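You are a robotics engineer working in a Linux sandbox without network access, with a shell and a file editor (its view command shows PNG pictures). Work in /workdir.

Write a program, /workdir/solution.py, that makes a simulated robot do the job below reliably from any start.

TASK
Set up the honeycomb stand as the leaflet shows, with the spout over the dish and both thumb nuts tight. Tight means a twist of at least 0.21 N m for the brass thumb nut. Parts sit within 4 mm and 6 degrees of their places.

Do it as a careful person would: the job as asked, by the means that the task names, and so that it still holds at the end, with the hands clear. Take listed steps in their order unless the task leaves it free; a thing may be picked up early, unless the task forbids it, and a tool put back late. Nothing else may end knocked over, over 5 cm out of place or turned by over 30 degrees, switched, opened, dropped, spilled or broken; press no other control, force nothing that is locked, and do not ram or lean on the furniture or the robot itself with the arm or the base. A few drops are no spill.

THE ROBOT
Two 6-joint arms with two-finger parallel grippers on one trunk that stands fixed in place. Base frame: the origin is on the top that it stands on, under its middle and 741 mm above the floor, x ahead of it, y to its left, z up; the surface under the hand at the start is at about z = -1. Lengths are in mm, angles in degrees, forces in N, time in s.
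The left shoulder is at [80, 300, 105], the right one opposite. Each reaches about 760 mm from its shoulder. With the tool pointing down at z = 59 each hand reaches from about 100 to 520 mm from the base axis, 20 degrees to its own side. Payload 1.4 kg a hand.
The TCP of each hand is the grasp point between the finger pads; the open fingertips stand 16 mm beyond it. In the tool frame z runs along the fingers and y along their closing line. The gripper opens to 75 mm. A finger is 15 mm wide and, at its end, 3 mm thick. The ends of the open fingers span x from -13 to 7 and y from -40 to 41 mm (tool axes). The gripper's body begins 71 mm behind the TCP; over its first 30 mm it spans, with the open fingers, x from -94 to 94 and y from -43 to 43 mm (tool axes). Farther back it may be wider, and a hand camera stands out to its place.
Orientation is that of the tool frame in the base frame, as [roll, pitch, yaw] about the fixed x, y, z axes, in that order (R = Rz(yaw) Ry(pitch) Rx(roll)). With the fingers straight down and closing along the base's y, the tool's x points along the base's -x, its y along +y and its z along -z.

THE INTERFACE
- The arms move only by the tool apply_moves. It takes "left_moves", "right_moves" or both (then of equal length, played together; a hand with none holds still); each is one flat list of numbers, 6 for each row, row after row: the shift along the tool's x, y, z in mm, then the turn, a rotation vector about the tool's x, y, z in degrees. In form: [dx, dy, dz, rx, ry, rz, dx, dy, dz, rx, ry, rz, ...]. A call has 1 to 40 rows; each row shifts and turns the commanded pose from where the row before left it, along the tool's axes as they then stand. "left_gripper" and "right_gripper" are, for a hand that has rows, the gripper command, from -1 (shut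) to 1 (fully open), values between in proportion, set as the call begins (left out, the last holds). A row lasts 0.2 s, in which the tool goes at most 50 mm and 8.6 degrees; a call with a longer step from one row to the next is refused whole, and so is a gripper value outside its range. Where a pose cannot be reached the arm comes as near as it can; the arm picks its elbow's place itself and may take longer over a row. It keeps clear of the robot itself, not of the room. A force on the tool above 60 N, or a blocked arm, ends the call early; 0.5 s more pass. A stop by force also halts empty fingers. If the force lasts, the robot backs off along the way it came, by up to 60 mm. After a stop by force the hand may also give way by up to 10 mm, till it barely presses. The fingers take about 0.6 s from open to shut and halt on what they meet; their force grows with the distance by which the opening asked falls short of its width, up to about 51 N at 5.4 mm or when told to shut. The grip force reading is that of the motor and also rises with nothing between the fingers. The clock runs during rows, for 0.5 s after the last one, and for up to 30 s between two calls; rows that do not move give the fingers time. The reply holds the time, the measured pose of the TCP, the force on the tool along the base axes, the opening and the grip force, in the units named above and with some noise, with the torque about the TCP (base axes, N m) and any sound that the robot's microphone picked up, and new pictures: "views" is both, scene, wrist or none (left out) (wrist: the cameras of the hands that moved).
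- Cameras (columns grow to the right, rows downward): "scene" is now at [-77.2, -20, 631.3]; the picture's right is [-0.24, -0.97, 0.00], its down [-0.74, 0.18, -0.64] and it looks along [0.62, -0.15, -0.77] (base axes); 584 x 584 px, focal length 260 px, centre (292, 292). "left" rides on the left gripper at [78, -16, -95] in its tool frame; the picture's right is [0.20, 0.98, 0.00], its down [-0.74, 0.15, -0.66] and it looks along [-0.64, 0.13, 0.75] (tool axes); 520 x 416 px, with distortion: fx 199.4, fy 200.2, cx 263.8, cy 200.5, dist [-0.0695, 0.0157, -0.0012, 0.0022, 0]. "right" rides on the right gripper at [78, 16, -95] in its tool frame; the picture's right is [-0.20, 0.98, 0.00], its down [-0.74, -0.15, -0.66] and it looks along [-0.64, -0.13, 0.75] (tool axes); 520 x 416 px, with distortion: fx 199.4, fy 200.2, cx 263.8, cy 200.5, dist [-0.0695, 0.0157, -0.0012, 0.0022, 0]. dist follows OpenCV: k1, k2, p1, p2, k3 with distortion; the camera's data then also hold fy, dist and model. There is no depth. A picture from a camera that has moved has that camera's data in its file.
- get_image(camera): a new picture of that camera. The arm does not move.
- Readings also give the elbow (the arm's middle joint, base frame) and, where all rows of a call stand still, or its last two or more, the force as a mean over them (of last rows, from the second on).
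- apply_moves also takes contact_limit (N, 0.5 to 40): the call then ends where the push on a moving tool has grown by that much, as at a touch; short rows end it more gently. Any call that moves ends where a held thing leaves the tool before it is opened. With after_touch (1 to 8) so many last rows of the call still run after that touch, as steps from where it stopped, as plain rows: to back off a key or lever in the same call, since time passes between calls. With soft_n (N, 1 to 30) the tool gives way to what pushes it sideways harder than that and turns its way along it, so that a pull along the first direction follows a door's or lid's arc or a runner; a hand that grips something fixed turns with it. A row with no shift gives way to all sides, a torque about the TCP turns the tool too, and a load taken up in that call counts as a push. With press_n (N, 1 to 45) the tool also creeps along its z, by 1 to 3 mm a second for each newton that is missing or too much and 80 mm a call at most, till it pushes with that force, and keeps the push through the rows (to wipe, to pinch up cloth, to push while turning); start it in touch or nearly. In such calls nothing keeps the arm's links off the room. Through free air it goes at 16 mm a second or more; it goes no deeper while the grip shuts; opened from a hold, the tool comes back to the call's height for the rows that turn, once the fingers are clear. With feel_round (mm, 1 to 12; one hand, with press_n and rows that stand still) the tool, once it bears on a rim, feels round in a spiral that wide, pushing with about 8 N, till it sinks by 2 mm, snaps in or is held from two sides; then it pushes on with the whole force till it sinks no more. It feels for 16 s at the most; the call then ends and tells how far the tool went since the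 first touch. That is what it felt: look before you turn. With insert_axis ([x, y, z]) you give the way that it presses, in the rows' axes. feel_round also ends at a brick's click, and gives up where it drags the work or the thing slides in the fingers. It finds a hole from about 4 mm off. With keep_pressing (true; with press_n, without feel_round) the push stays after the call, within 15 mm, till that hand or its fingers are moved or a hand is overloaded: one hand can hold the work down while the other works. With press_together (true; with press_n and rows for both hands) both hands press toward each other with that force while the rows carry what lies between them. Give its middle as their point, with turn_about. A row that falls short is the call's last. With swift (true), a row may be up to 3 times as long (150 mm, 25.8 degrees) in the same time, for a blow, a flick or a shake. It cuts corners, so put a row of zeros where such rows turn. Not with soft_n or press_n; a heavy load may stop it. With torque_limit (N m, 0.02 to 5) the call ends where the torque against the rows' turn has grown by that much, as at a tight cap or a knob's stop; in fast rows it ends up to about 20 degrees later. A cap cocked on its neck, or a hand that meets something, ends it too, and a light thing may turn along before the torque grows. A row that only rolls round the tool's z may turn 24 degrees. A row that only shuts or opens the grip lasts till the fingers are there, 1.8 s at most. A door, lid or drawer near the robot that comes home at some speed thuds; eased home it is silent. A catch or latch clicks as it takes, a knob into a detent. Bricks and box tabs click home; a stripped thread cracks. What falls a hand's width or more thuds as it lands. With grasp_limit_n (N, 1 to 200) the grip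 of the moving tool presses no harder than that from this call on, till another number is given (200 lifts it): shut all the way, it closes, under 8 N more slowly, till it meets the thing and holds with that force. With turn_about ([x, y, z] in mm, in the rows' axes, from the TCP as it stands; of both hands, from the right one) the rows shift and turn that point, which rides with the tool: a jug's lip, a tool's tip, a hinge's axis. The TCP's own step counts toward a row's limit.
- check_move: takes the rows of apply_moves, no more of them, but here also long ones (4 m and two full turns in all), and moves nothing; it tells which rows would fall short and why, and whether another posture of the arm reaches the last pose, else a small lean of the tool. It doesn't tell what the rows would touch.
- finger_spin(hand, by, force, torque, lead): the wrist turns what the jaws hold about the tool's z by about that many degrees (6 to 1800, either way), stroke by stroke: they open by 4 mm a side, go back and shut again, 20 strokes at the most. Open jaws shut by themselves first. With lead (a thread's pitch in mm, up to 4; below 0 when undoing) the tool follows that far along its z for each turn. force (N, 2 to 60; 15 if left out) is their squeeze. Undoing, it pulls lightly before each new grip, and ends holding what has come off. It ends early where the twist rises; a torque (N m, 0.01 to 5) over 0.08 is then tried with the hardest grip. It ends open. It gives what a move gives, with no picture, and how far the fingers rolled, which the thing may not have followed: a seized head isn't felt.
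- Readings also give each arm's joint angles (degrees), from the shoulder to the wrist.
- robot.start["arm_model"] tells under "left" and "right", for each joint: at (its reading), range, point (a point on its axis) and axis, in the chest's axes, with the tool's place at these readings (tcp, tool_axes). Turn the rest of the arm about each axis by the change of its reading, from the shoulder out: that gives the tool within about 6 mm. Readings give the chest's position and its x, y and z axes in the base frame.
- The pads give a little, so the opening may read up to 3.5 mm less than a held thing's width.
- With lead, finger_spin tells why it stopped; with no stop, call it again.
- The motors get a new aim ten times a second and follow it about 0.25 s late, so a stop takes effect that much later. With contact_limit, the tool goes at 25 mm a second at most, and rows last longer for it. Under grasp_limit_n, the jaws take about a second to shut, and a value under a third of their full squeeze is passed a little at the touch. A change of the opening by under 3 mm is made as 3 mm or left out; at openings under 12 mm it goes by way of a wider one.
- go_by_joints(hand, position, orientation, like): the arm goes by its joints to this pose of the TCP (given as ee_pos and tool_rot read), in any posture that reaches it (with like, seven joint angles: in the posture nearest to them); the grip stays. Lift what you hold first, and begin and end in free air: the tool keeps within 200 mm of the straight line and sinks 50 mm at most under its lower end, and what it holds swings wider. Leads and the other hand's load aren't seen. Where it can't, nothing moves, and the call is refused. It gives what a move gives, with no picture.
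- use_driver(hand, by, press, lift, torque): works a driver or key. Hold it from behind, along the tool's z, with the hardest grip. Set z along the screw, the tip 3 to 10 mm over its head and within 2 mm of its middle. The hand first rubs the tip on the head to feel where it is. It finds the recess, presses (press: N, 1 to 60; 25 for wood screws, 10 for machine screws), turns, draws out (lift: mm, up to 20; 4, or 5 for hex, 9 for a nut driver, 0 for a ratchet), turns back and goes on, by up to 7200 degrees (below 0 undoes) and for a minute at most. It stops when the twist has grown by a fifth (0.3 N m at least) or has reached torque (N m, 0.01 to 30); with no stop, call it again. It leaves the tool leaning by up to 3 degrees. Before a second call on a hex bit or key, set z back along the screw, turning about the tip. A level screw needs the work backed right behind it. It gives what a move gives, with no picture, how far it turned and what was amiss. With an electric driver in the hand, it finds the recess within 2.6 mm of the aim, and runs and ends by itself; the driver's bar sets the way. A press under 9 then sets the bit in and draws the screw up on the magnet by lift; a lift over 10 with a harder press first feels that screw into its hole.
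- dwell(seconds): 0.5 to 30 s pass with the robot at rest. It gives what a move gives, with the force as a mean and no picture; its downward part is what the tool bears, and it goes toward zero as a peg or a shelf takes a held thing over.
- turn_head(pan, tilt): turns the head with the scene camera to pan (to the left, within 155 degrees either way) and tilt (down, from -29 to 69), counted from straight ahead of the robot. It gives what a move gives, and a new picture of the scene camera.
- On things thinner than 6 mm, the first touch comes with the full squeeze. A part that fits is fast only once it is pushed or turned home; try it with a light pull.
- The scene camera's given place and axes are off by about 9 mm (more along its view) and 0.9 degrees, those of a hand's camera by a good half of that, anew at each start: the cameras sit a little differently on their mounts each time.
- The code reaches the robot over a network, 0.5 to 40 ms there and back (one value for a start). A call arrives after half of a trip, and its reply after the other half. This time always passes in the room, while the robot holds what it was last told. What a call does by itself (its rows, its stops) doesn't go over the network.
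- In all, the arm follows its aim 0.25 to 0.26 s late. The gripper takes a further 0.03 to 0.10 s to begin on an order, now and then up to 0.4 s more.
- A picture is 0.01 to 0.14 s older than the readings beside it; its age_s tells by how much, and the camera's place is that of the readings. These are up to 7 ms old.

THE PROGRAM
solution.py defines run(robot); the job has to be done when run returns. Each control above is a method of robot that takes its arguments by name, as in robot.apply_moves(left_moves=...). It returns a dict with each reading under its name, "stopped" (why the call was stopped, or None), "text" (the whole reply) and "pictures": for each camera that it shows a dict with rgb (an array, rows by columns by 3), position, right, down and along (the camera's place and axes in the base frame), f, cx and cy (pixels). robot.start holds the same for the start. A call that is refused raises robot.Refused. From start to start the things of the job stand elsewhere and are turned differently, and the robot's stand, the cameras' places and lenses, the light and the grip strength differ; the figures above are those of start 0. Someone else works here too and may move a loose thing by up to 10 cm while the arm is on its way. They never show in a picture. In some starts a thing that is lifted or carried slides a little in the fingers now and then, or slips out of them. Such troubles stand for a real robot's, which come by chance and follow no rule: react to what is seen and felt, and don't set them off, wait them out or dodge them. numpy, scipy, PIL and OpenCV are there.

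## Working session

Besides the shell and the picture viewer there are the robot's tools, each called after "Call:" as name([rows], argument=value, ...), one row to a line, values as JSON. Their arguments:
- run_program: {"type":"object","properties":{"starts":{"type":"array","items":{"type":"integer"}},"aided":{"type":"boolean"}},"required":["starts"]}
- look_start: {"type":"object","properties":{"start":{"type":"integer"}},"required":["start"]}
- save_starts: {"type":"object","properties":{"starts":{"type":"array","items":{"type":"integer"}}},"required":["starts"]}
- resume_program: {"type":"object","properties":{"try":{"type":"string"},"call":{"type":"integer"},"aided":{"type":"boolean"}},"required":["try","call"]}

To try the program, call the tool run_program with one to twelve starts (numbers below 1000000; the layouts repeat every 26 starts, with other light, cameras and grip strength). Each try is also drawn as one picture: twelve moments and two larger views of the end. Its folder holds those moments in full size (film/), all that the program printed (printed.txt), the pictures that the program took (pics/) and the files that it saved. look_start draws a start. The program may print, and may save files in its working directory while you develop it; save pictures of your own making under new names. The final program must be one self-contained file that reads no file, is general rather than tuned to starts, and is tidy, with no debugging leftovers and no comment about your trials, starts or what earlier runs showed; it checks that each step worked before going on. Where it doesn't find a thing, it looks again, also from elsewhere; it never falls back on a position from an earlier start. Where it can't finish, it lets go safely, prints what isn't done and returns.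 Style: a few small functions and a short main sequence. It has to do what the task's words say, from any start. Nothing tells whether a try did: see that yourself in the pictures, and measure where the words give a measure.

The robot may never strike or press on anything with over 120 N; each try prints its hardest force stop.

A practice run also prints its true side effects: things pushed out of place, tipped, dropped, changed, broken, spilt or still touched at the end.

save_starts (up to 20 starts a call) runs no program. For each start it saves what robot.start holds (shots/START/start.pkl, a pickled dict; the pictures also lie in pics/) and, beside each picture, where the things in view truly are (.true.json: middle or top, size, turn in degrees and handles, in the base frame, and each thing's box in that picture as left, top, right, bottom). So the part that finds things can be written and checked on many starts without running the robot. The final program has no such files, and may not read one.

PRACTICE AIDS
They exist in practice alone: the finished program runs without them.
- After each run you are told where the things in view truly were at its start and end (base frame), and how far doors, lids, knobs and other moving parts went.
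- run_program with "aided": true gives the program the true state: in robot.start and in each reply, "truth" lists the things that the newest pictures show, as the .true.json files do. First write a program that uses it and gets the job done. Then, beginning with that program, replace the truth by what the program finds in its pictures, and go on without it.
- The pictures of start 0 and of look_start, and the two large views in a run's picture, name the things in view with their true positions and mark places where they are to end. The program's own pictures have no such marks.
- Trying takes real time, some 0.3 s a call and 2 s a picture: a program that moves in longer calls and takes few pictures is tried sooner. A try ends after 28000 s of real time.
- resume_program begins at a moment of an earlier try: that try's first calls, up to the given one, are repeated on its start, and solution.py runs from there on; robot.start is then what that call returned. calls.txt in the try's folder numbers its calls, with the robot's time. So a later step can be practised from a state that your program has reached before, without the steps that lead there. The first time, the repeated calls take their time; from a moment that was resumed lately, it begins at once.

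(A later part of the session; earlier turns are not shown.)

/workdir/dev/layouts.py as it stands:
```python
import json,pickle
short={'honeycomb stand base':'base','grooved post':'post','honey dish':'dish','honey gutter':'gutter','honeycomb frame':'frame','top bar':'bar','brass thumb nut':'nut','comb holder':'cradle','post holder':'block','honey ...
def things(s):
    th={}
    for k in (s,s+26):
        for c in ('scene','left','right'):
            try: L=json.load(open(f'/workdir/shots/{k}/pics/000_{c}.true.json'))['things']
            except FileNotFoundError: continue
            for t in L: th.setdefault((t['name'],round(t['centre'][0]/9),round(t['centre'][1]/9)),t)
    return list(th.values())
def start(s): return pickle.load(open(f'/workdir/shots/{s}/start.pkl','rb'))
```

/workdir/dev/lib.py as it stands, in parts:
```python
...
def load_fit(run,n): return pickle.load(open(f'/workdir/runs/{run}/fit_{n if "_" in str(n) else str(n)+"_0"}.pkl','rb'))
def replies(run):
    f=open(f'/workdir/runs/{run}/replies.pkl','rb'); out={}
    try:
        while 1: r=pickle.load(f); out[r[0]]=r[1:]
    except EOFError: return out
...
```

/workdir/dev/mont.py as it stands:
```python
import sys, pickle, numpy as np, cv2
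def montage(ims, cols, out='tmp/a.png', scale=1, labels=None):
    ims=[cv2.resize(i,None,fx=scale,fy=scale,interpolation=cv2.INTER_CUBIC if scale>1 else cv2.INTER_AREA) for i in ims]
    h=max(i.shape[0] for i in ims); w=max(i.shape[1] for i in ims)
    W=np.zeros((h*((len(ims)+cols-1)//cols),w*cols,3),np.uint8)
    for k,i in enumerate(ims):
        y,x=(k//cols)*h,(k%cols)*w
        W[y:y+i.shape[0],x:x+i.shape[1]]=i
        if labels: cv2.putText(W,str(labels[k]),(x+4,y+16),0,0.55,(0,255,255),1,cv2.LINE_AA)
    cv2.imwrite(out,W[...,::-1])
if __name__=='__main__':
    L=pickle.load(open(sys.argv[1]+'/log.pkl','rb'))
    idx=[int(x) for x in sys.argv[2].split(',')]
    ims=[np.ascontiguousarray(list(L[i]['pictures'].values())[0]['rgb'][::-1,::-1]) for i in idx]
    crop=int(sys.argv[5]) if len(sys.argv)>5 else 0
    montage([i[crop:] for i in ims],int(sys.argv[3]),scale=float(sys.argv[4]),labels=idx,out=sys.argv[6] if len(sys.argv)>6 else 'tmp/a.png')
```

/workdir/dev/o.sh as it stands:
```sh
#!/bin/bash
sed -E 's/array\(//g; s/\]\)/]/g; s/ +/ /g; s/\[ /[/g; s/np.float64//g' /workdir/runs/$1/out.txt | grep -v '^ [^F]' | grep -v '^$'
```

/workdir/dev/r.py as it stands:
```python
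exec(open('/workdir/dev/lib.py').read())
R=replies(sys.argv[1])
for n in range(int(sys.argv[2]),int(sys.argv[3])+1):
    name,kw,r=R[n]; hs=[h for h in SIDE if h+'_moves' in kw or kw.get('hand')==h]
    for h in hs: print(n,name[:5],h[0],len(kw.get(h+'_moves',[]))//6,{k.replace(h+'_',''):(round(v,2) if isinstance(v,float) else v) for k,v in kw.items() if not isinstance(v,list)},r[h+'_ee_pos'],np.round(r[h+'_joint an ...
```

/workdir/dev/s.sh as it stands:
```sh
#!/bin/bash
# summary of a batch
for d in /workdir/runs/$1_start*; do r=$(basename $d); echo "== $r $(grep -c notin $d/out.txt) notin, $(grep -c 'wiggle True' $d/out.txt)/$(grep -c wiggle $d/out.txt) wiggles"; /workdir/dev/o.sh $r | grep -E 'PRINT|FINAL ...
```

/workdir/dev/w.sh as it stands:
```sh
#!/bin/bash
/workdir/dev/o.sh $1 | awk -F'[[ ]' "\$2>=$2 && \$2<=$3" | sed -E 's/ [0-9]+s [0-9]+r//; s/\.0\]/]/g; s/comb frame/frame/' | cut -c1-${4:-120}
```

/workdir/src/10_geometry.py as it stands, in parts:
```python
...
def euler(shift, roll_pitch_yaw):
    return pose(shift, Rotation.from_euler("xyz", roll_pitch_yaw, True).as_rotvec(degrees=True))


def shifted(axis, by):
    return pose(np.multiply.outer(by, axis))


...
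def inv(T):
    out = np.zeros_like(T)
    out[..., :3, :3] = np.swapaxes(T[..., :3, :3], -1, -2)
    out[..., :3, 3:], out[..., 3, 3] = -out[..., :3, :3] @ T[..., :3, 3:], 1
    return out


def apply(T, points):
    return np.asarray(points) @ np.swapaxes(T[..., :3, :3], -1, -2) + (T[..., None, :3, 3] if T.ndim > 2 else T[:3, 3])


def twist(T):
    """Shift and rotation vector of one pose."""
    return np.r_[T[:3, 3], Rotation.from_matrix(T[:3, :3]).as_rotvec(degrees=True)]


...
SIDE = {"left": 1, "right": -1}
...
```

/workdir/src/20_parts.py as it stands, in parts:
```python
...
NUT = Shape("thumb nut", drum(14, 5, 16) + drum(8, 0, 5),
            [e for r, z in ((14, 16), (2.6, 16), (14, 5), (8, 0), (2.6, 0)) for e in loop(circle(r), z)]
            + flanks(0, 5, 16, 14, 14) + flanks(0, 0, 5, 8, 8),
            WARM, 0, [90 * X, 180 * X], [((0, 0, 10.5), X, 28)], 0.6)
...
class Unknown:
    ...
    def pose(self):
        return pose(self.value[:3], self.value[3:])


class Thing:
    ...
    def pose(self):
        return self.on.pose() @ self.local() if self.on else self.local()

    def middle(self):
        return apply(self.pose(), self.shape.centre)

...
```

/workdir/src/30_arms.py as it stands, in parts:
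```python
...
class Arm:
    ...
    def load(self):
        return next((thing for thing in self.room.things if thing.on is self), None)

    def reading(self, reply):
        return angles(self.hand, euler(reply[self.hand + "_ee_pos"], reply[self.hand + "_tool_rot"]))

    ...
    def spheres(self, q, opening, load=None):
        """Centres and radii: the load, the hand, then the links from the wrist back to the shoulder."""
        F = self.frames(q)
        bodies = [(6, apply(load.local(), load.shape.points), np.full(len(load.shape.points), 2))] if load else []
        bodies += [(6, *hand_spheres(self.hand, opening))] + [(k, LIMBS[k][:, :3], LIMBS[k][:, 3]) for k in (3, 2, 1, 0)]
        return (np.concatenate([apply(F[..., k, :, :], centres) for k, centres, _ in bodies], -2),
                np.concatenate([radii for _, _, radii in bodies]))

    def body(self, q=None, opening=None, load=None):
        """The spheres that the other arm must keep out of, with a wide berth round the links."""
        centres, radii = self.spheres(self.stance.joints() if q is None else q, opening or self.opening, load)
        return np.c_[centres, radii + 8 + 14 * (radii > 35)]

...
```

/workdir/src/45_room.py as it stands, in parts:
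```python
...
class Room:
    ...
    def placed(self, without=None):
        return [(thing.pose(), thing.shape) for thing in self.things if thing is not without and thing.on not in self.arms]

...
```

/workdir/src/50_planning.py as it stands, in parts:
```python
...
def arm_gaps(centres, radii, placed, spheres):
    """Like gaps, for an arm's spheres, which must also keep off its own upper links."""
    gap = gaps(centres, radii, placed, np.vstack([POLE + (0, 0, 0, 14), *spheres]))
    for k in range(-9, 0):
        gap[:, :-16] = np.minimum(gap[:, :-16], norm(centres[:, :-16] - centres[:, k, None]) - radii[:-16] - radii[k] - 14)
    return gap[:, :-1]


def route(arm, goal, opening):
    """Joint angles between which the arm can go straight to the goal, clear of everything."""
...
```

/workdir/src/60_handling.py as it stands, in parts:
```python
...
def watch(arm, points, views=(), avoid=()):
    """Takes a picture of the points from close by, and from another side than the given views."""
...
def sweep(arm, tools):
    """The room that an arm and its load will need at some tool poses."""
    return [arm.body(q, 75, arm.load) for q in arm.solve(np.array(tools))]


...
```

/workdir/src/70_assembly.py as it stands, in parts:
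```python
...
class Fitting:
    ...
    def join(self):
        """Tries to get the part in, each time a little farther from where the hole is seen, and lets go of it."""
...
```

Call:
run_program(starts=[19,20,21,23,25,56,76,59,64,69], aided=true)

```text
start 19: the program ran to its end; ended at 1830 s after 701 calls; force stops 0; side effects: none; picture: runs/027_start19/film.png
truly, at the start (base frame, mm): honeycomb stand base middle [302.0, 86.0, 11.0], turned 90.0 degrees; grooved post middle [177.0, 482.0, 99.0], turned 66.0 degrees; grooved post middle [357.0, 556.0, 99.0], turned -110.0 degrees; honey dish middle [87.0, -121.0, 12.0], turned 172.0 degrees; honey gutter middle [569.0, -234.0, 5.0], turned -12.0 degrees; honeycomb frame middle [476.0, 414.0, 50.0], turned -87.0 degrees; top bar middle [279.0, -215.0, 0.0], turned 100.0 degrees; brass thumb nut middle [170.0, 76.0, 2.0], turned 24.0 degrees; brass thumb nut middle [437.0, 201.0, 2.0], turned 19.0 degrees; comb holder middle [476.0, 414.0, 5.0], turned -87.0 degrees; post holder middle [294.0, 417.0, 8.0], turned -91.0 degrees; honeycomb stand leaflet middle [638.0, 123.0, 127.0], turned -91.0 degrees
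truly, at the end (base frame, mm): honeycomb stand base middle [302.0, 86.0, 11.0], turned 90.0 degrees; grooved post middle [274.0, 196.0, 108.0], turned -91.0 degrees; grooved post middle [272.0, -24.0, 108.0], turned 89.0 degrees; honey gutter middle [293.0, 85.0, 80.0], turned 90.0 degrees; honeycomb frame middle [273.0, 86.0, 141.0], turned 90.0 degrees; top bar middle [274.0, 87.0, 199.0], turned 90.0 degrees; brass thumb nut middle [274.0, 200.0, 213.0], turned 6.0 degrees; brass thumb nut middle [272.0, -28.0, 213.0], turned 36.0 degrees; post holder middle [294.0, 417.0, 8.0], turned -91.0 degrees

start 20: the program ran to its end; ended at 1890 s after 714 calls; force stops 0; side effects: none; picture: runs/027_start20/film.png
truly, at the start (base frame, mm): honeycomb stand base middle [401.0, 99.0, 15.0], turned -92.0 degrees; grooved post middle [152.0, 125.0, 103.0], turned -9.0 degrees; grooved post middle [171.0, -34.0, 103.0], turned 48.0 degrees; honey dish middle [258.0, -177.0, 15.0], turned 172.0 degrees; honey gutter middle [508.0, -251.0, 9.0], turned 167.0 degrees; honeycomb frame middle [438.0, 439.0, 54.0], turned -93.0 degrees; top bar middle [356.0, -203.0, 4.0], turned -90.0 degrees; brass thumb nut middle [370.0, -408.0, 6.0], turned -148.0 degrees; brass thumb nut middle [168.0, 38.0, 6.0], turned -94.0 degrees; post holder middle [295.0, 390.0, 12.0], turned 91.0 degrees; comb holder middle [438.0, 439.0, 9.0], turned -93.0 degrees; honeycomb stand leaflet middle [644.0, 106.0, 131.0], turned -89.0 degrees
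truly, at the end (base frame, mm): honeycomb stand base middle [401.0, 99.0, 15.0], turned -92.0 degrees; grooved post middle [434.0, 207.0, 112.0], turned -91.0 degrees; grooved post middle [426.0, -12.0, 112.0], turned 87.0 degrees; honey dish middle [360.0, 101.0, 42.0], turned -135.0 degrees; honey gutter middle [409.0, 98.0, 84.0], turned -92.0 degrees; honeycomb frame middle [430.0, 98.0, 145.0], turned 88.0 degrees; top bar middle [429.0, 98.0, 203.0], turned -92.0 degrees; brass thumb nut middle [434.0, 211.0, 217.0], turned 84.0 degrees; brass thumb nut middle [426.0, -16.0, 217.0], turned 2.0 degrees; post holder middle [295.0, 390.0, 12.0], turned 91.0 degrees; comb holder middle [438.0, 439.0, 9.0], turned -93.0 degrees

start 21: the program ran to its end; ended at 3277 s after 1174 calls; force stops 0; side effects: none; picture: runs/027_start21/film.png
truly, at the start (base frame, mm): honeycomb stand base middle [291.0, -58.0, 12.0], turned 9.0 degrees; grooved post middle [182.0, 121.0, 100.0], turned 19.0 degrees; grooved post middle [222.0, 358.0, 100.0], turned -51.0 degrees; honey dish middle [285.0, -362.0, 12.0], turned 21.0 degrees; honey gutter middle [509.0, -430.0, 6.0], turned -79.0 degrees; honeycomb frame middle [505.0, 201.0, 51.0], turned -101.0 degrees; top bar middle [390.0, -370.0, 1.0], turned -85.0 degrees; brass thumb nut middle [144.0, -283.0, 3.0], turned -162.0 degrees; brass thumb nut middle [134.0, -202.0, 3.0], turned 34.0 degrees; post holder middle [353.0, 258.0, 9.0], turned -94.0 degrees; comb holder middle [505.0, 201.0, 6.0], turned -101.0 degrees; honeycomb stand leaflet middle [665.0, -44.0, 128.0], turned -96.0 degrees
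truly, at the end (base frame, mm): honeycomb stand base middle [291.0, -58.0, 12.0], turned 9.0 degrees; grooved post middle [395.0, -12.0, 109.0], turned -171.0 degrees; grooved post middle [178.0, -45.0, 109.0], turned 9.0 degrees; honey dish middle [298.0, -99.0, 39.0], turned -102.0 degrees; honey gutter middle [289.0, -49.0, 81.0], turned 8.0 degrees; honeycomb frame middle [287.0, -29.0, 142.0], turned -171.0 degrees; top bar middle [287.0, -29.0, 200.0], turned 9.0 degrees; brass thumb nut middle [468.0, 297.0, 8.0], turned -148.0 degrees; brass thumb nut middle [399.0, -11.0, 214.0], turned 44.0 degrees

start 23: the program ran to its end; ended at 1528 s after 606 calls; force stops 0; side effects: none; picture: runs/027_start23/film.png
truly, at the start (base frame, mm): honeycomb stand base middle [309.0, 10.0, 13.0], turned 25.0 degrees; grooved post middle [172.0, 198.0, 100.0], turned -141.0 degrees; grooved post middle [368.0, 389.0, 100.0], turned 31.0 degrees; honey dish middle [143.0, -432.0, 13.0], turned -131.0 degrees; honey gutter middle [483.0, -338.0, 7.0], turned -174.0 degrees; honeycomb frame middle [474.0, 306.0, 52.0], turned -88.0 degrees; top bar middle [315.0, -339.0, 2.0], turned -85.0 degrees; brass thumb nut middle [275.0, -173.0, 4.0], turned -25.0 degrees; brass thumb nut middle [185.0, -243.0, 4.0], turned 50.0 degrees; comb holder middle [474.0, 306.0, 7.0], turned -88.0 degrees; post holder middle [313.0, 272.0, 10.0], turned -92.0 degrees; honeycomb stand leaflet middle [638.0, 22.0, 128.0], turned -91.0 degrees
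truly, at the end (base frame, mm): honeycomb stand base middle [309.0, 10.0, 13.0], turned 25.0 degrees; grooved post middle [396.0, 83.0, 109.0], turned -155.0 degrees; grooved post middle [197.0, -10.0, 109.0], turned 24.0 degrees; honey dish middle [327.0, -26.0, 40.0], turned 151.0 degrees; honey gutter middle [306.0, 18.0, 82.0], turned 25.0 degrees; honeycomb frame middle [297.0, 38.0, 143.0], turned 25.0 degrees; top bar middle [298.0, 37.0, 201.0], turned 26.0 degrees; brass thumb nut middle [400.0, 85.0, 215.0], turned -74.0 degrees; brass thumb nut middle [193.0, -11.0, 215.0], turned 17.0 degrees

start 25: the program ran to its end; ended at 5461 s after 2005 calls; force stops 0; side effects: none; picture: runs/027_start25/film.png
truly, at the start (base frame, mm): honeycomb stand base middle [267.0, 146.0, 11.0], turned 175.0 degrees; grooved post middle [355.0, 312.0, 98.0], turned -97.0 degrees; grooved post middle [532.0, 443.0, 98.0], turned 2.0 degrees; honey dish middle [184.0, -86.0, 11.0], turned -125.0 degrees; honey gutter middle [440.0, -50.0, 5.0], turned -1.0 degrees; honeycomb frame middle [451.0, 437.0, 50.0], turned -86.0 degrees; top bar middle [453.0, -271.0, 0.0], turned -21.0 degrees; brass thumb nut middle [475.0, 188.0, 2.0], turned 128.0 degrees; brass thumb nut middle [245.0, -165.0, 2.0], turned -119.0 degrees; comb holder middle [451.0, 437.0, 5.0], turned -86.0 degrees; post holder middle [329.0, 470.0, 8.0], turned -90.0 degrees; honeycomb stand leaflet middle [681.0, 179.0, 126.0], turned -91.0 degrees
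truly, at the end (base frame, mm): honeycomb stand base middle [267.0, 146.0, 11.0], turned 175.0 degrees; grooved post middle [155.0, 126.0, 107.0], turned -6.0 degrees; grooved post middle [374.0, 108.0, 107.0], turned 175.0 degrees; honey dish middle [271.0, 187.0, 38.0], turned -81.0 degrees; honey gutter middle [266.0, 139.0, 79.0], turned 175.0 degrees; honeycomb frame middle [265.0, 117.0, 140.0], turned 175.0 degrees; top bar middle [264.0, 117.0, 199.0], turned -4.0 degrees; brass thumb nut middle [151.0, 127.0, 212.0], turned 133.0 degrees; post holder middle [329.0, 470.0, 8.0], turned -90.0 degrees

start 56: the program ran to its end; ended at 1510 s after 595 calls; force stops 0; side effects: none; picture: runs/027_start56/film.png
truly, at the start (base frame, mm): honeycomb stand base middle [310.0, 244.0, 12.0], turned 169.0 degrees; grooved post middle [142.0, 604.0, 100.0], turned -105.0 degrees; grooved post middle [105.0, 482.0, 100.0], turned -16.0 degrees; honey dish middle [39.0, 106.0, 13.0], turned -122.0 degrees; honey gutter middle [508.0, -142.0, 6.0], turned 71.0 degrees; honeycomb frame middle [435.0, 516.0, 51.0], turned -83.0 degrees; top bar middle [246.0, -117.0, 1.0], turned 50.0 degrees; brass thumb nut middle [200.0, 65.0, 3.0], turned -47.0 degrees; brass thumb nut middle [338.0, 51.0, 3.0], turned -172.0 degrees; honeycomb stand leaflet middle [605.0, 253.0, 128.0], turned -95.0 degrees; comb holder middle [435.0, 516.0, 6.0], turned -83.0 degrees; post holder middle [282.0, 512.0, 9.0], turned -93.0 degrees
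truly, at the end (base frame, mm): honeycomb stand base middle [310.0, 244.0, 12.0], turned 168.0 degrees; grooved post middle [412.0, 194.0, 109.0], turned 168.0 degrees; grooved post middle [196.0, 237.0, 109.0], turned -12.0 degrees; honey gutter middle [307.0, 236.0, 81.0], turned 169.0 degrees; honeycomb frame middle [303.0, 215.0, 142.0], turned 169.0 degrees; top bar middle [303.0, 216.0, 200.0], turned 169.0 degrees; brass thumb nut middle [192.0, 238.0, 214.0], turned -69.0 degrees; brass thumb nut middle [416.0, 193.0, 214.0], turned 108.0 degrees; post holder middle [282.0, 512.0, 9.0], turned -93.0 degrees; comb holder middle [435.0, 516.0, 6.0], turned -83.0 degrees

start 76: the program ran to its end; ended at 1559 s after 626 calls; force stops 0; side effects: none; picture: runs/027_start76/film.png
truly, at the start (base frame, mm): honeycomb stand base middle [473.0, 82.0, 11.0], turned -145.0 degrees; grooved post middle [449.0, 426.0, 99.0], turned -174.0 degrees; grooved post middle [650.0, 73.0, 99.0], turned 122.0 degrees; honey dish middle [90.0, -54.0, 11.0], turned -161.0 degrees; honey gutter middle [268.0, -212.0, 5.0], turned 61.0 degrees; honeycomb frame middle [741.0, 260.0, 50.0], turned -144.0 degrees; top bar middle [200.0, -92.0, 0.0], turned -146.0 degrees; brass thumb nut middle [326.0, 213.0, 2.0], turned -41.0 degrees; brass thumb nut middle [150.0, 206.0, 2.0], turned 94.0 degrees; post holder middle [629.0, 344.0, 8.0], turned 40.0 degrees; honeycomb stand leaflet middle [664.0, -84.0, 127.0], turned -139.0 degrees; egg pan leaflet middle [735.0, -304.0, 127.0], turned 40.0 degrees; comb holder middle [741.0, 260.0, 5.0], turned -144.0 degrees; slotted bridge middle [666.0, -578.0, -1.0], turned 40.0 degrees
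truly, at the end (base frame, mm): honeycomb stand base middle [473.0, 82.0, 11.0], turned -145.0 degrees; grooved post middle [580.0, 122.0, 108.0], turned -145.0 degrees; grooved post middle [400.0, -5.0, 108.0], turned 34.0 degrees; honey dish middle [450.0, 115.0, 38.0], turned -97.0 degrees; honey gutter middle [478.0, 76.0, 80.0], turned -145.0 degrees; honeycomb frame middle [490.0, 59.0, 141.0], turned 36.0 degrees; top bar middle [491.0, 59.0, 199.0], turned -145.0 degrees; brass thumb nut middle [583.0, 124.0, 213.0], turned 13.0 degrees; brass thumb nut middle [397.0, -8.0, 213.0], turned -26.0 degrees

start 59: the program ran to its end; ended at 1861 s after 687 calls; force stops 0; side effects: none; picture: runs/027_start59/film.png
truly, at the start (base frame, mm): honeycomb stand base middle [320.0, 96.0, 8.0], turned -96.0 degrees; grooved post middle [381.0, 329.0, 96.0], turned 29.0 degrees; grooved post middle [176.0, 181.0, 96.0], turned 136.0 degrees; honey dish middle [232.0, -162.0, 8.0], turned 71.0 degrees; honey gutter middle [491.0, -327.0, 2.0], turned -85.0 degrees; honeycomb frame middle [471.0, 409.0, 47.0], turned -97.0 degrees; top bar middle [328.0, -202.0, -3.0], turned 72.0 degrees; brass thumb nut middle [483.0, 83.0, -1.0], turned 39.0 degrees; brass thumb nut middle [446.0, -174.0, -1.0], turned -166.0 degrees; post holder middle [317.0, 373.0, 5.0], turned 85.0 degrees; comb holder middle [471.0, 409.0, 2.0], turned -97.0 degrees; honeycomb stand leaflet middle [632.0, 60.0, 124.0], turned -94.0 degrees
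truly, at the end (base frame, mm): honeycomb stand base middle [320.0, 96.0, 8.0], turned -96.0 degrees; grooved post middle [360.0, 203.0, 105.0], turned -96.0 degrees; grooved post middle [339.0, -15.0, 105.0], turned 84.0 degrees; honey dish middle [280.0, 102.0, 35.0], turned 59.0 degrees; honey gutter middle [328.0, 96.0, 77.0], turned -95.0 degrees; honeycomb frame middle [349.0, 93.0, 138.0], turned 84.0 degrees; top bar middle [349.0, 93.0, 196.0], turned 85.0 degrees; brass thumb nut middle [338.0, -19.0, 210.0], turned 96.0 degrees; brass thumb nut middle [360.0, 206.0, 210.0], turned 155.0 degrees; post holder middle [317.0, 373.0, 5.0], turned 85.0 degrees

start 64: the program ran to its end; ended at 1502 s after 599 calls; force stops 0; side effects: none; picture: runs/027_start64/film.png
truly, at the start (base frame, mm): honeycomb stand base middle [324.0, -63.0, 9.0], turned -10.0 degrees; grooved post middle [544.0, 190.0, 96.0], turned 53.0 degrees; grooved post middle [157.0, 148.0, 96.0], turned -3.0 degrees; honey gutter middle [663.0, -477.0, 3.0], turned -36.0 degrees; honeycomb frame middle [440.0, 223.0, 48.0], turned -83.0 degrees; top bar middle [305.0, -376.0, -2.0], turned -105.0 degrees; brass thumb nut middle [413.0, -321.0, 0.0], turned 136.0 degrees; brass thumb nut middle [488.0, -259.0, 0.0], turned -79.0 degrees; comb holder middle [440.0, 223.0, 3.0], turned -83.0 degrees; post holder middle [312.0, 178.0, 6.0], turned -86.0 degrees; honeycomb stand leaflet middle [636.0, -139.0, 124.0], turned -79.0 degrees
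truly, at the end (base frame, mm): honeycomb stand base middle [324.0, -63.0, 9.0], turned -10.0 degrees; grooved post middle [438.0, -53.0, 105.0], turned 169.0 degrees; grooved post middle [221.0, -16.0, 105.0], turned -11.0 degrees; honey dish middle [317.0, -104.0, 36.0], turned -108.0 degrees; honey gutter middle [325.0, -54.0, 78.0], turned -10.0 degrees; honeycomb frame middle [328.0, -35.0, 139.0], turned -10.0 degrees; top bar middle [328.0, -33.0, 197.0], turned 170.0 degrees; brass thumb nut middle [217.0, -15.0, 211.0], turned 116.0 degrees; brass thumb nut middle [441.0, -54.0, 211.0], turned -168.0 degrees

start 69: the program ran to its end; ended at 1489 s after 605 calls; force stops 0; side effects: none; picture: runs/027_start69/film.png
truly, at the start (base frame, mm): honeycomb stand base middle [227.0, 42.0, 14.0], turned 134.0 degrees; grooved post middle [433.0, 29.0, 102.0], turned 119.0 degrees; grooved post middle [346.0, 354.0, 102.0], turned -2.0 degrees; honey dish middle [242.0, -186.0, 15.0], turned 14.0 degrees; honey gutter middle [531.0, -333.0, 8.0], turned -85.0 degrees; honeycomb frame middle [458.0, 295.0, 53.0], turned -85.0 degrees; top bar middle [347.0, -314.0, 3.0], turned -91.0 degrees; brass thumb nut middle [487.0, -57.0, 5.0], turned -97.0 degrees; brass thumb nut middle [488.0, -123.0, 5.0], turned 127.0 degrees; comb holder middle [458.0, 295.0, 8.0], turned -85.0 degrees; post holder middle [275.0, 306.0, 37.0], turned -84.0 degrees; honeycomb stand leaflet middle [648.0, 51.0, 130.0], turned -83.0 degrees
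truly, at the end (base frame, mm): honeycomb stand base middle [227.0, 42.0, 14.0], turned 134.0 degrees; grooved post middle [130.0, 100.0, 111.0], turned -46.0 degrees; grooved post middle [283.0, -57.0, 111.0], turned 133.0 degrees; honey gutter middle [221.0, 37.0, 83.0], turned 134.0 degrees; honeycomb frame middle [206.0, 22.0, 144.0], turned -46.0 degrees; top bar middle [207.0, 23.0, 202.0], turned -45.0 degrees; brass thumb nut middle [127.0, 103.0, 216.0], turned -113.0 degrees; brass thumb nut middle [286.0, -60.0, 216.0], turned 81.0 degrees; post holder middle [275.0, 306.0, 37.0], turned -84.0 degrees
```

```bash
cd /workdir; dev/s.sh 027 190 | grep -v FINAL
```

```text
== 027_start19 0 notin, 0/0 wiggles
[59 207s] PRINT dish: the dish is not where it was
[112 357s] found dish [162.2 -111.5 17.1] up1
[486 1275s] PRINT thumb nut: stopped in row 5 (left hand): the held thing left the tool
[538 1424s] found thumb nut [415.7 176.7 8] up-1
== 027_start20 0 notin, 3/3 wiggles
[59 209s] PRINT dish: the dish is not where it was
[111 358s] found dish [312.1 -104.4 17.1] up1
[202 586s] PRINT post: no free path
[202 586s] PRINT post: no free path
[202 586s] PRINT post: no free path
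[202 586s] PRINT post: no free path
[202 586s] PRINT post: no free path
[202 586s] PRINT post: no free path
[202 586s] PRINT post: no free path
[202 586s] PRINT post: no free path
== 027_start21 1 notin, 1/3 wiggles
[208 591s] PRINT gutter: stopped in row 7 (right hand): the held thing left the tool
[260 737s] found gutter [514.2 -412.4 11] up1
[382 1038s] PRINT top bar: it does not sit right
[573 1505s] TEXT heard: thud
[574 1505s] PRINT thumb nut: stopped in row 21 (right hand): the held thing left the tool
[627 1658s] found thumb nut [468.7 303.2 8] up1
[674 1773s] found thumb nut [468.9 303.5 8] up1
[721 1906s] found thumb nut [468.8 303.7 8] up1
[725 1950s] PRINT thumb nut: the thumb nut is not where it was
[777 2096s] found thumb nut [469.2 303 8] up1
[824 2212s] found thumb nut [468.9 303.6 8] up1
[871 2345s] found thumb nut [469.1 303.5 8.1] up1
[875 2388s] PRINT thumb nut: the thumb nut is not where it was
[927 2534s] found thumb nut [468.8 303.6 8.1] up1
[974 2649s] found thumb nut [468.5 303.6 8.1] up1
[1021 2782s] found thumb nut [468.7 303.6 8.1] up1
[1025 2826s] PRINT thumb nut: the thumb nut is not where it was
[1077 2972s] found thumb nut [468.8 303 8.1] up1
[1124 3088s] found thumb nut [468.8 303.5 8.2] up1
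[1171 3221s] found thumb nut [470.6 296.2 12.9] up-0
[1171 3221s] PRINT thumb nut: no way to grasp it and bring it there
[1173 3267s] PRINT thumb nut: no way to grasp it and bring it there
[1173 3267s] PRINT thumb nut: no way to grasp it and bring it there
[1173 3267s] PRINT thumb nut: no way to grasp it and bring it there
[1173 3267s] PRINT thumb nut: no way to grasp it and bring it there
[1173 3267s] PRINT thumb nut: no way to grasp it and bring it there
[1173 3267s] PRINT Not done (too many mishaps): thumb nut
== 027_start23 0 notin, 1/2 wiggles
[62 209s] TEXT right hand out of reach,  (row 1: the arm would meet the robot's body; short by 4 mm and 0 degrees)
[63 210s] PRINT dish: out of reach
== 027_start25 9 notin, 1/3 wiggles
[433 1082s] TEXT heard: thud
[434 1082s] PRINT thumb nut: the thumb nut is not where it was
[487 1233s] found thumb nut [395.9 844.4 8] up-1
[534 1346s] found thumb nut [398.5 844.6 8] up-1
[581 1475s] found thumb nut [-24.3 840.6 8] up-1
[759 1917s] PRINT thumb nut: it does not get tight
[794 1992s] PRINT thumb nut: the thumb nut is not where it was
[846 2139s] found thumb nut [479.7 845.2 8] up-1
[893 2252s] found thumb nut [-25.5 834.4 8] up1
[940 2382s] found thumb nut [-25.1 832.9 8] up1
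[944 2425s] PRINT thumb nut: the thumb nut is not where it was
[996 2569s] found thumb nut [484.5 839.3 8] up1
[1043 2683s] found thumb nut [465.2 839.3 8] up1
[1090 2814s] found thumb nut [464 838.4 8] up1
[1094 2856s] PRINT thumb nut: the thumb nut is not where it was
[1146 3000s] found thumb nut [485.7 846.2 8] up-1
[1193 3114s] found thumb nut [462.6 839.1 8] up1
[1240 3244s] found thumb nut [460.7 839.1 8] up1
[1244 3287s] PRINT thumb nut: the thumb nut is not where it was
[1296 3430s] found thumb nut [461.9 838.6 8] up1
[1343 3544s] found thumb nut [462.2 839 8] up1
[1390 3674s] found thumb nut [-24.9 839.8 8] up-1
[1394 3720s] PRINT thumb nut: the thumb nut is not where it was
[1446 3865s] found thumb nut [-29 838.9 8] up-1
[1493 3978s] found thumb nut [465.2 838.4 8] up1
[1497 4011s] PRINT thumb nut: the thumb nut is not where it was
[1549 4155s] found thumb nut [482.9 845.4 8] up-1
[1596 4268s] found thumb nut [458.8 838.8 8] up1
[1643 4397s] found thumb nut [460.8 838.7 8] up1
[1647 4439s] PRINT thumb nut: the thumb nut is not where it was
[1699 4583s] found thumb nut [461 838.4 8] up1
[1746 4696s] found thumb nut [459.8 839.1 8] up1
[1750 4728s] PRINT thumb nut: the thumb nut is not where it was
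[1802 4872s] found thumb nut [402.5 843.9 8] up-1
[1849 4986s] found thumb nut [465.2 838.8 8] up1
[1896 5116s] found thumb nut [-25.1 839.8 8] up-1
[1900 5159s] PRINT thumb nut: the thumb nut is not where it was
[1952 5307s] found thumb nut [482.3 839.5 8] up1
[1999 5421s] found thumb nut [462.7 839.5 8] up1
[2003 5455s] PRINT thumb nut: the thumb nut is not where it was
[2004 5459s] PRINT Not done (too many mishaps): thumb nut
== 027_start56 0 notin, 1/1 wiggles
== 027_start59 1 notin, 2/2 wiggles
[167 500s] PRINT post: out of reach
[182 537s] PRINT post: no free path
[331 952s] PRINT top bar: the top bar is not where it was
[383 1100s] found top bar [239.9 -250.4 6] up1
[554 1539s] TEXT the left forearm leant on something, up to 4 N
[555 1540s] TEXT the left forearm leant on something, up to 5 N
[556 1543s] TEXT the left forearm leant on something, up to 7 N
== 027_start64 0 notin, 1/1 wiggles
== 027_start69 1 notin, 1/2 wiggles
== 027_start76 0 notin, 2/2 wiggles
[288 774s] TEXT right hand out of reach,  (row 3: the arm would meet the robot's body; short by 4 mm and 0 degrees)
[289 775s] PRINT top bar: out of reach
```

```bash
cd /workdir; dev/w.sh 027_start25 335 440 135 | grep -v 'conf base'; dev/w.sh 027_start25 581 795 135 | grep -v 'conf base' | grep -v TEXT
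```

```text
[335] conf top bar 1 [1.3] [-2.4 -0.0 -1] 1.2
[335] took left 35.2 [-58.5 0.2 9.7]
[346] conf top bar 4 [1] [2.5 -0.1 -1.4] 0.7
[347] settled [-0.2 -0.2 24] [0.4 30.1 228]y-180t180
[351] conf top bar 2 [0.9] [-0.9 -0.1 -0.2] 0.8
[351] IN [0.1 0.9 1.2] [-0.7 31.1 205]y-180t180 
[355] insp 2 1.1 [0.4 0.5 0.9 1.2 0.3 -0.3] [-0.7 31.1 205]y-180t180
[355] checkpoint thumb nut
[359] conf thumb nut 1 [1] [0.7 -0.6 0] 0.0
[366] conf thumb nut 1 [0.7] [2.4 -0.0 -2.1] 0.4
[366] took right 26.6 [-0.0 3.3 18.1]
[369] conf thumb nut 1 [1.1] [2.5 0.2 -3.5] 0.2
[373] settled [-0.3 0.7 3.6] [112.3 24.9 227]y-172t0
[376] notin [0.6 -0.6 9.3] [109.1 26.6 232]y158t1 
[378] conf thumb nut 2 [1.1] [0.1 -0.0 -0.2] 0.0
[384] settled [-0.1 0.6 3] [112.3 23.9 225]y-172t1
[387] notin [0.6 -0.0 9.9] [109.2 25.6 233]y158t1 
[389] conf thumb nut 2 [1] [-0.6 -0.2 0.5] 0.2
[392] settled [0.4 -0.8 3.7] [113.2 26.0 227]y-172t1
[395] notin [1.8 -4.4 11.8] [109.8 29.7 235]y159t1 
[397] conf thumb nut 1 [1] [1.0 0.3 -1.1] 0.7
[400] settled [1.1 1.9 4.8] [111.5 21.8 227]y-171t0
[403] notin [4.1 1.7 12.2] [105.5 22.3 235]y159t0 
[405] conf thumb nut 2 [0.9] [0.2 0.1 -0.3] 0.6
[408] settled [-2.0 -0.2 3.2] [113.3 24.0 226]y-172t0
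[411] notin [-1.8 -2.1 10.8] [111.2 25.8 234]y159t0 
[413] conf thumb nut 2 [1] [0.0 0.0 -0] 0.3
[415] settled [1.6 -1.6 3.3] [111.2 25.8 226]y-171t1
[418] notin [4.5 -2.8 10.1] [105.0 27.3 233]y159t0 
[420] conf thumb nut 1 [0.9] [-0.4 -0.1 0.4] 0.1
[423] settled [-0.0 2.6 2.8] [112.6 20.9 225]y-171t0
[426] IN [-0.6 1.1 8.7] [110.4 23.7 232]y159t1 
[429] stroke right 55 125.0
[433] TEXT heard: thud
[434] conf thumb nut 2 [0.2] [0.0 0.0 0] 0.0
[434] PRINT thumb nut: the thumb nut is not where it was
[581] found thumb nut [-24.3 840.6 8] up-1
[581] checkpoint thumb nut
[585] conf thumb nut 1 [1.8] [-1.7 -0.4 0] 0.6
[592] conf thumb nut 1 [1.2] [0.1 -0.6 -0.6] 0.5
[592] took left 25.3 [0.6 5.4 18.3]
[602] conf thumb nut 4 [0.8] [0.1 -0.2 -0.2] 0.4
[605] settled [-0.5 0.2 2.8] [113.9 29.0 226]y-21t1 [47.3 -24.0 35]y12t180
[608] IN [-0.8 -0.7 2.9] [113.8 30.0 226]y-51t0 [47.3 -24.0 35]y12t180 
[611] stroke right 55 125.0
[617] conf thumb nut 2 [0.9] [0.1 -0.2 -0] 0.0
[709] STOP stopped in row 12 (right hand): the torque grew by the amount asked; the commanded pose is now the measured one
[715] STOP stopped in row 10 (right hand): the torque grew by the amount asked; the commanded pose is now the measured one
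[721] STOP stopped in row 11 (right hand): the torque grew by the amount asked; the commanded pose is now the measured one
[727] STOP stopped in row 11 (right hand): the torque grew by the amount asked; the commanded pose is now the measured one
[733] STOP stopped in row 12 (right hand): the torque grew by the amount asked; the commanded pose is now the measured one
[739] STOP stopped in row 12 (right hand): the torque grew by the amount asked; the commanded pose is now the measured one
[745] STOP stopped in row 12 (right hand): the torque grew by the amount asked; the commanded pose is now the measured one
[751] STOP stopped in row 13 (right hand): the torque grew by the amount asked; the commanded pose is now the measured one
[757] STOP stopped in row 13 (right hand): the torque grew by the amount asked; the commanded pose is now the measured one
[759] PRINT thumb nut: it does not get tight
[764] checkpoint thumb nut
[764] stroke right 60 125.0
[769] conf thumb nut 2 [1] [0.0 -0.1 -0.2] 0.2
[773] STOP stopped in row 4 (right hand): the torque grew by the amount asked; the commanded pose is now the measured one
[779] STOP stopped in row 13 (right hand): the torque grew by the amount asked; the commanded pose is now the measured one
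[785] STOP stopped in row 3 (right hand): the torque grew by the amount asked; the commanded pose is now the measured one
[789] insp 2 1.3 [-0.0 -0.6 -1.2 -1.1 -0.4 0] [113.9 29.0 218]y-42t0
[789] checkpoint thumb nut
[794] conf thumb nut 1 [0.2] [0.0 0.0 0] 0.0
[794] PRINT thumb nut: the thumb nut is not where it was
```

View /workdir/runs/027_start21/film.png

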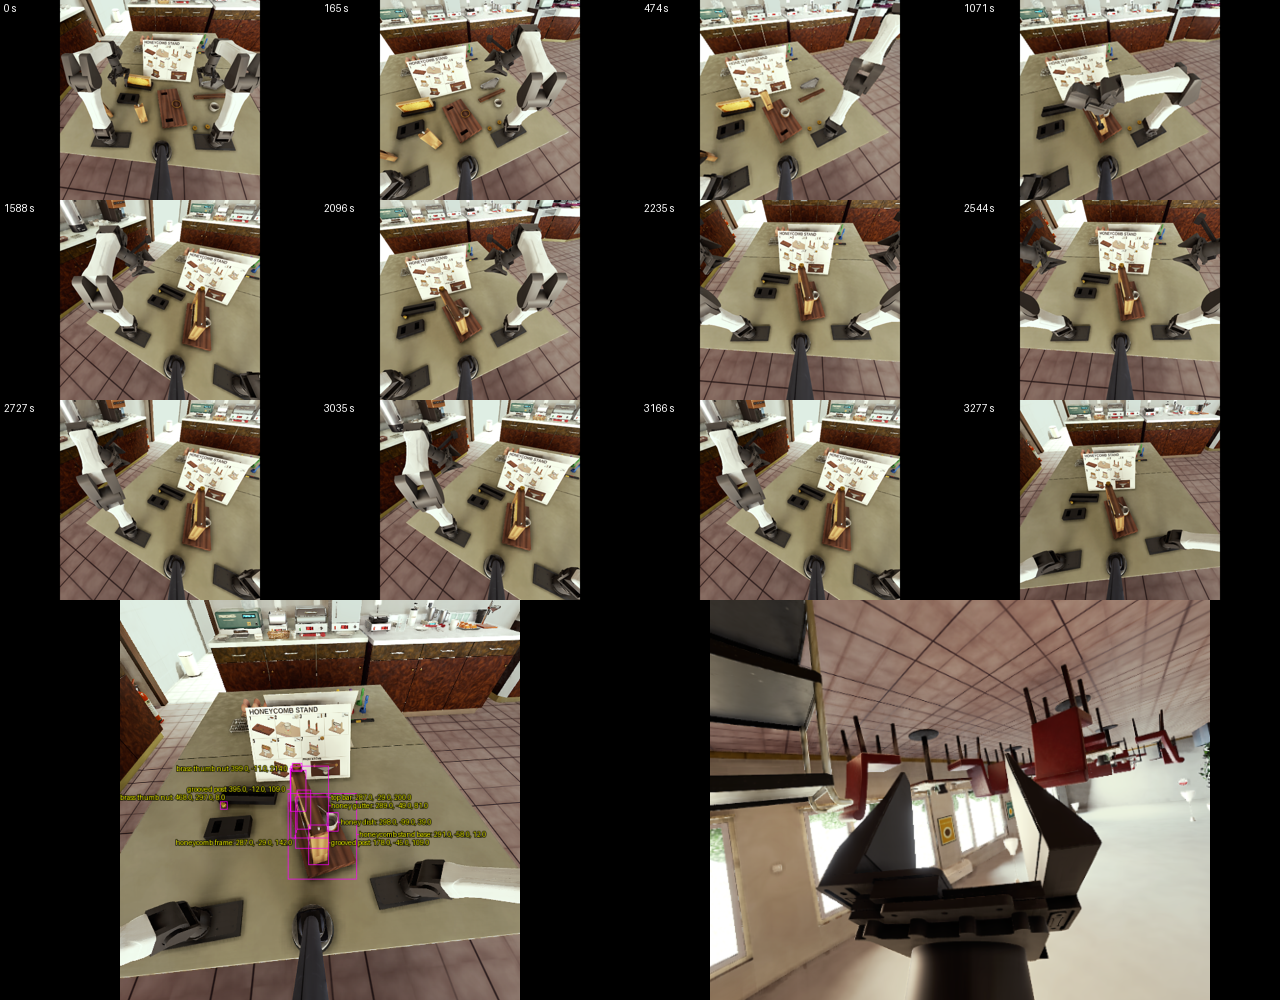

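```bash
cd /workdir && cat > tmp/tq.py <<'E'
exec(open('dev/lib.py').read())
for run in sorted(os.listdir('runs')):
    if run[:3] not in sys.argv[1:]: continue
    R=replies(run); o=[]
    for n,(name,kw,r) in R.items():
        if 'torque' in (r['stopped'] or ''):
            h=[h for h in SIDE if h+'_moves' in kw][0]; T=lambda r:euler(r[h+'_ee_pos'],r[h+'_tool_rot'])
            o.append(f"{n}:{twist(T(r)@inv(T(R[n-1][2])))[5]:.0f}/{r[h+'_wrist_torque'][2]-R[n-1][2][h+'_wrist_torque'][2]:.2f}")
    print(run[:3],run[9:],' '.join(o))
E
python3 tmp/tq.py 025 027; python3 dev/r.py 027_start25 711 722 | cut -c1-170
cat > tmp/wt.py <<'E'
exec(open('dev/lib.py').read())
room,views,things,tr,res=load_fit('027_start25','369_0'); arm=room.arms[1]; o=arm.other
print(arm.goal,o.goal,arm.pose()[:3,3])
g=arm_gaps(*o.spheres(o.goal[None],o.opening),room.placed(),[arm.body(arm.goal,75,arm.load)]); print(g.round()[0,-20:])
E
python3 tmp/wt.py
```

```text
025 11 450:-24/0.00 456:-2/-0.17 590:-23/-0.05 596:-4/-0.08
025 13 536:-16/0.07 542:-16/0.01 670:-10/0.01 676:-1/-0.05
025 14 627:-29/0.03 633:-12/-0.23 858:-28/0.00 864:-3/-0.04
025 18 451:-49/-0.01 457:-6/-0.16 584:-18/-0.14 590:-2/-0.57
025 2 473:-31/-0.18 479:-19/-0.14 613:-41/0.09 619:-8/0.01
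025 24 
025 3 492:-54/-0.14 498:-9/0.06 634:-39/-0.15 640:-20/-0.13
025 4 443:-26/-0.09 449:-4/-0.12
025 5 407:-18/-0.05 413:-2/-0.21
025 6 598:-23/-0.05 604:-2/-0.23 738:-13/-0.11 744:-1/-0.13
027 19 464:-41/0.00 470:-5/-0.13 689:-55/-0.17 695:-11/0.00
027 20 528:-56/-0.08 534:-29/-0.16 540:-32/-0.26 546:-1/-0.06 702:-18/-0.11 708:-1/-0.04
027 21 550:-4/0.00 556:-2/-0.10
027 23 458:-17/-0.31 464:-2/-0.03 593:-30/-0.05 599:-3/-0.15
027 25 709:-27/0.03 715:-20/-0.14 721:-21/-0.08 727:-23/-0.14 733:-24/-0.13 739:-25/-0.13 745:-26/-0.07 751:-26/-0.12 757:-27/-0.07 773:-2/-0.09 779:-29/-0.13 785:-1/-0.08
027 56 443:-34/-0.20 449:-3/-0.22 583:-56/-0.03 589:-4/-0.07
027 59 537:-23/-0.08 543:-3/-0.27 675:-13/-0.02 681:-3/-0.14
027 64 440:-19/-0.14 446:-3/-0.21 587:-1/0.01 593:-1/-0.36
027 69 458:-8/-0.03 464:-2/-0.10 592:-29/-0.05 598:-3/-0.08
027 76 478:-61/0.12 484:-17/-0.14 613:-29/0.02 619:-3/-0.02
711 apply r 1 {'gripper': 0.23} [157.2, 117.3, 226.7] [66, 4, 0, 92, 38, 53, -28] F [-0.6, -1.0, -0.4] w 46.1 0.1  
712 apply r 5 {} [158.4, 115.4, 231.1] [61, 23, 0, 62, 76, 35, -67] F [-2.7, -2.6, -1.6] w 46.1 0.1  
713 apply r 2 {} [160.1, 117.2, 228.9] [61, 24, 0, 62, 76, 35, -67] F [-0.5, -1.0, -0.7] w 46.1 0.0  
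714 apply r 1 {'grasp_limit_n': 200, 'gripper': -1.0} [160.2, 118.3, 229.4] [61, 24, 0, 61, 76, 35, -67] F [-1.3, -2.1, -0.6] w 26.9 53.2  
715 apply r 22 {'torque_limit': 0.4} [158.8, 118.0, 227.1] [64, 8, 0, 85, 46, 46, -38] F [-1.1, -1.9, -0.3] w 25.0 52.9 stopped in row 10 (right hand): the torque grew by
716 go_by r 0 {'hand': 'right'} [158.7, 118.0, 227.2] [64, 8, 0, 85, 46, 46, -38] F [0.1, -0.8, 0.7] w 25.0 52.7  
717 apply r 1 {'gripper': 0.23} [158.8, 118.0, 227.2] [64, 8, 0, 85, 46, 46, -38] F [0.5, 0.1, 0.4] w 46.1 0.1  
718 apply r 4 {} [158.1, 116.8, 232.4] [62, 23, 0, 61, 76, 35, -67] F [-3.0, -2.3, -2.8] w 46.1 0.0  
719 apply r 2 {} [159.6, 118.1, 230.7] [61, 24, 0, 61, 76, 35, -67] F [-1.0, -0.6, 0.7] w 46.1 0.0  
720 apply r 1 {'grasp_limit_n': 200, 'gripper': -1.0} [159.6, 118.6, 230.7] [61, 24, 0, 61, 76, 35, -67] F [-1.3, -1.3, -1.4] w 26.9 53.5  
721 apply r 22 {'torque_limit': 0.4} [158.4, 116.6, 228.2] [64, 7, 0, 87, 44, 47, -35] F [-1.4, -1.8, 0.2] w 25.0 52.9 stopped in row 11 (right hand): the torque grew by 
722 go_by r 0 {'hand': 'right'} [158.4, 116.6, 228.3] [64, 7, 0, 87, 43, 48, -35] F [0.4, -0.7, -0.6] w 25.0 52.6  
[ 73.97  12.58 -19.26  56.95   7.83  -7.24] [ 65.  12. -42.  80.   0.   0.] [155.26 120.8  250.28]
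[50. 50. 50. 50. 50. 50. 50. 50. 50. 50. 50. 50. 50. 50. 50. 50. 50. 50. 50. 50.]
```

```bash
cd /workdir && cat > tmp/wt.py <<'E'
exec(open('dev/lib.py').read())
room,views,things,tr,res=load_fit('027_start25','369_0'); arm=room.arms[1]; o=arm.other
for t in room.things: print(t.shape.name,t.middle().round(),end='; ')
print()
_g=arm_gaps
def arm_gaps(*a):
    g=_g(*a)
    if len(g)>30: print('cands',len(g),(g.min(1)>28).sum(),np.sort(g.min(1))[-5:],np.bincount(g.argmin(1))[-22:])
    return g
def travel(a,q):
    t0=time.time()
    try: route(a,q,a.opening); print('ok',q)
    except NoWay: print('noway',q,time.time()-t0); raise
room.look=lambda *a:[1]
T=arm.pose(); avoid=sweep(arm,[shifted(Z,-13)@T])
print(watch(o,apply(arm.load.pose(),NUT.points),views,avoid))
E
python3 tmp/wt.py; dev/w.sh 027_start20 170 215 120 | uniq -c | grep -v 'conf base' | head -40;  dev/w.sh 027_start59 545 560 120; python3 dev/r.py 027_start59 553 557 | cut -c1-140
```

```text
arm plate [ 60. 300.   6.]; arm plate [  60. -300.    6.]; leaflet [732. 178. 133.]; base [273. 147.  17.]; comb frame [271. 118. 149.]; comb holder [457. 438.  11.]; post holder [335. 471.  14.]; top bar [272. 119. 205.]; gutter [272. 142.  86.]; dish [277. 188.  44.]; thumb nut [156. 124. 240.]; thumb nut [481. 189.   8.]; post [161. 128. 113.]; post [380. 108. 113.]; 
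cands 70 0 [-12.72 -12.07  -7.92  -2.29   7.64] [ 1  0  1  0  0  0  3  1  0  1  0  0  0  0  0  0  0  0  0  0  0 11]
[]
      1 [172] insp 2 1.0 [-0.9 -0.5 2.2 0.3 -0.4 0.4] [110.1 28.9 114]y-180t0
      1 [172] checkpoint post
      1 [178] conf post 2 [1.1] [-0.2 -0.7 0] 0.7
      1 [178] top 2 [0.9 63]
      1 [178] top 2 [0.1 55]
      1 [181] conf post 1 [1.4] [0.5 2.1 0] 3.6
      1 [188] conf post 1 [1.1] [-5.8 -1.1 -4.4] 3.5
      1 [188] took right 21.6 [-0.1 16.2 123.6]
      1 [192] conf post 2 [1.2] [10.6 0.3 0.8] 1.0
      1 [202] conf post 1 [1.1] [1.4 -0.5 -0.4] 0.7
      1 [202] took left 45.7 [0.4 0.7 61.4]
      1 [202] PRINT post: no free path
      1 [202] checkpoint post
      1 [202] PRINT post: no free path
      1 [202] checkpoint post
      1 [202] PRINT post: no free path
      1 [202] checkpoint post
      1 [202] PRINT post: no free path
      1 [202] checkpoint post
      1 [202] PRINT post: no free path
      1 [202] checkpoint post
      1 [202] PRINT post: no free path
      1 [202] checkpoint post
      1 [202] PRINT post: no free path
      1 [202] checkpoint post
      1 [202] PRINT post: no free path
      1 [204] checkpoint post
      1 [210] conf post 2 [1.1] [-0.4 -0.1 -0.5] 0.4
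[547] insp 2 0.9 [0.1 -0.3 0.8 0.4 -0.6 0.2] [113.5 30.0 219]y-168t0
[547] checkpoint thumb nut
[551] conf thumb nut 1 [1.3] [1.4 1.0 -0] 0.0
[554] TEXT the left forearm leant on something, up to 4 N
[555] TEXT the left forearm leant on something, up to 5 N
[556] TEXT the left forearm leant on something, up to 7 N
[558] conf thumb nut 1 [0.7] [0.2 -0.3 4.7] 2.2
[558] took left 24.9 [0.4 10.7 20.6]
553 apply l 2 {} [444.9, -164.3, 16.6] [56, 59, 0, 47, 39, 118, 33] F [1.3, -1.3, 0.2] w 52.1 0.2  
554 apply l 2 {} [450.7, -169.4, 18.3] [56, 61, 0, 45, 39, 118, 33] F [-3.8, 4.5, 0.1] w 52.1 0.1  
555 apply l 1 {'grasp_limit_n': 200, 'gripper': -1.0} [451.2, -169.8, 19.4] [56, 61, 0, 44, 39, 118, 33] F [-0.7, 1.0, 2.3] w 24.9 50.8  
556 apply l 9 {} [452.9, -170.8, 54.4] [55, 62, 0, 34, 48, 118, 33] F [-2.0, 1.6, -0.5] w 24.9 50.5  
557 apply l 1 {} [453.0, -170.8, 54.6] [55, 62, 0, 34, 48, 118, 33] F [-1.4, 0.4, 0.2] w 24.9 50.8  
```

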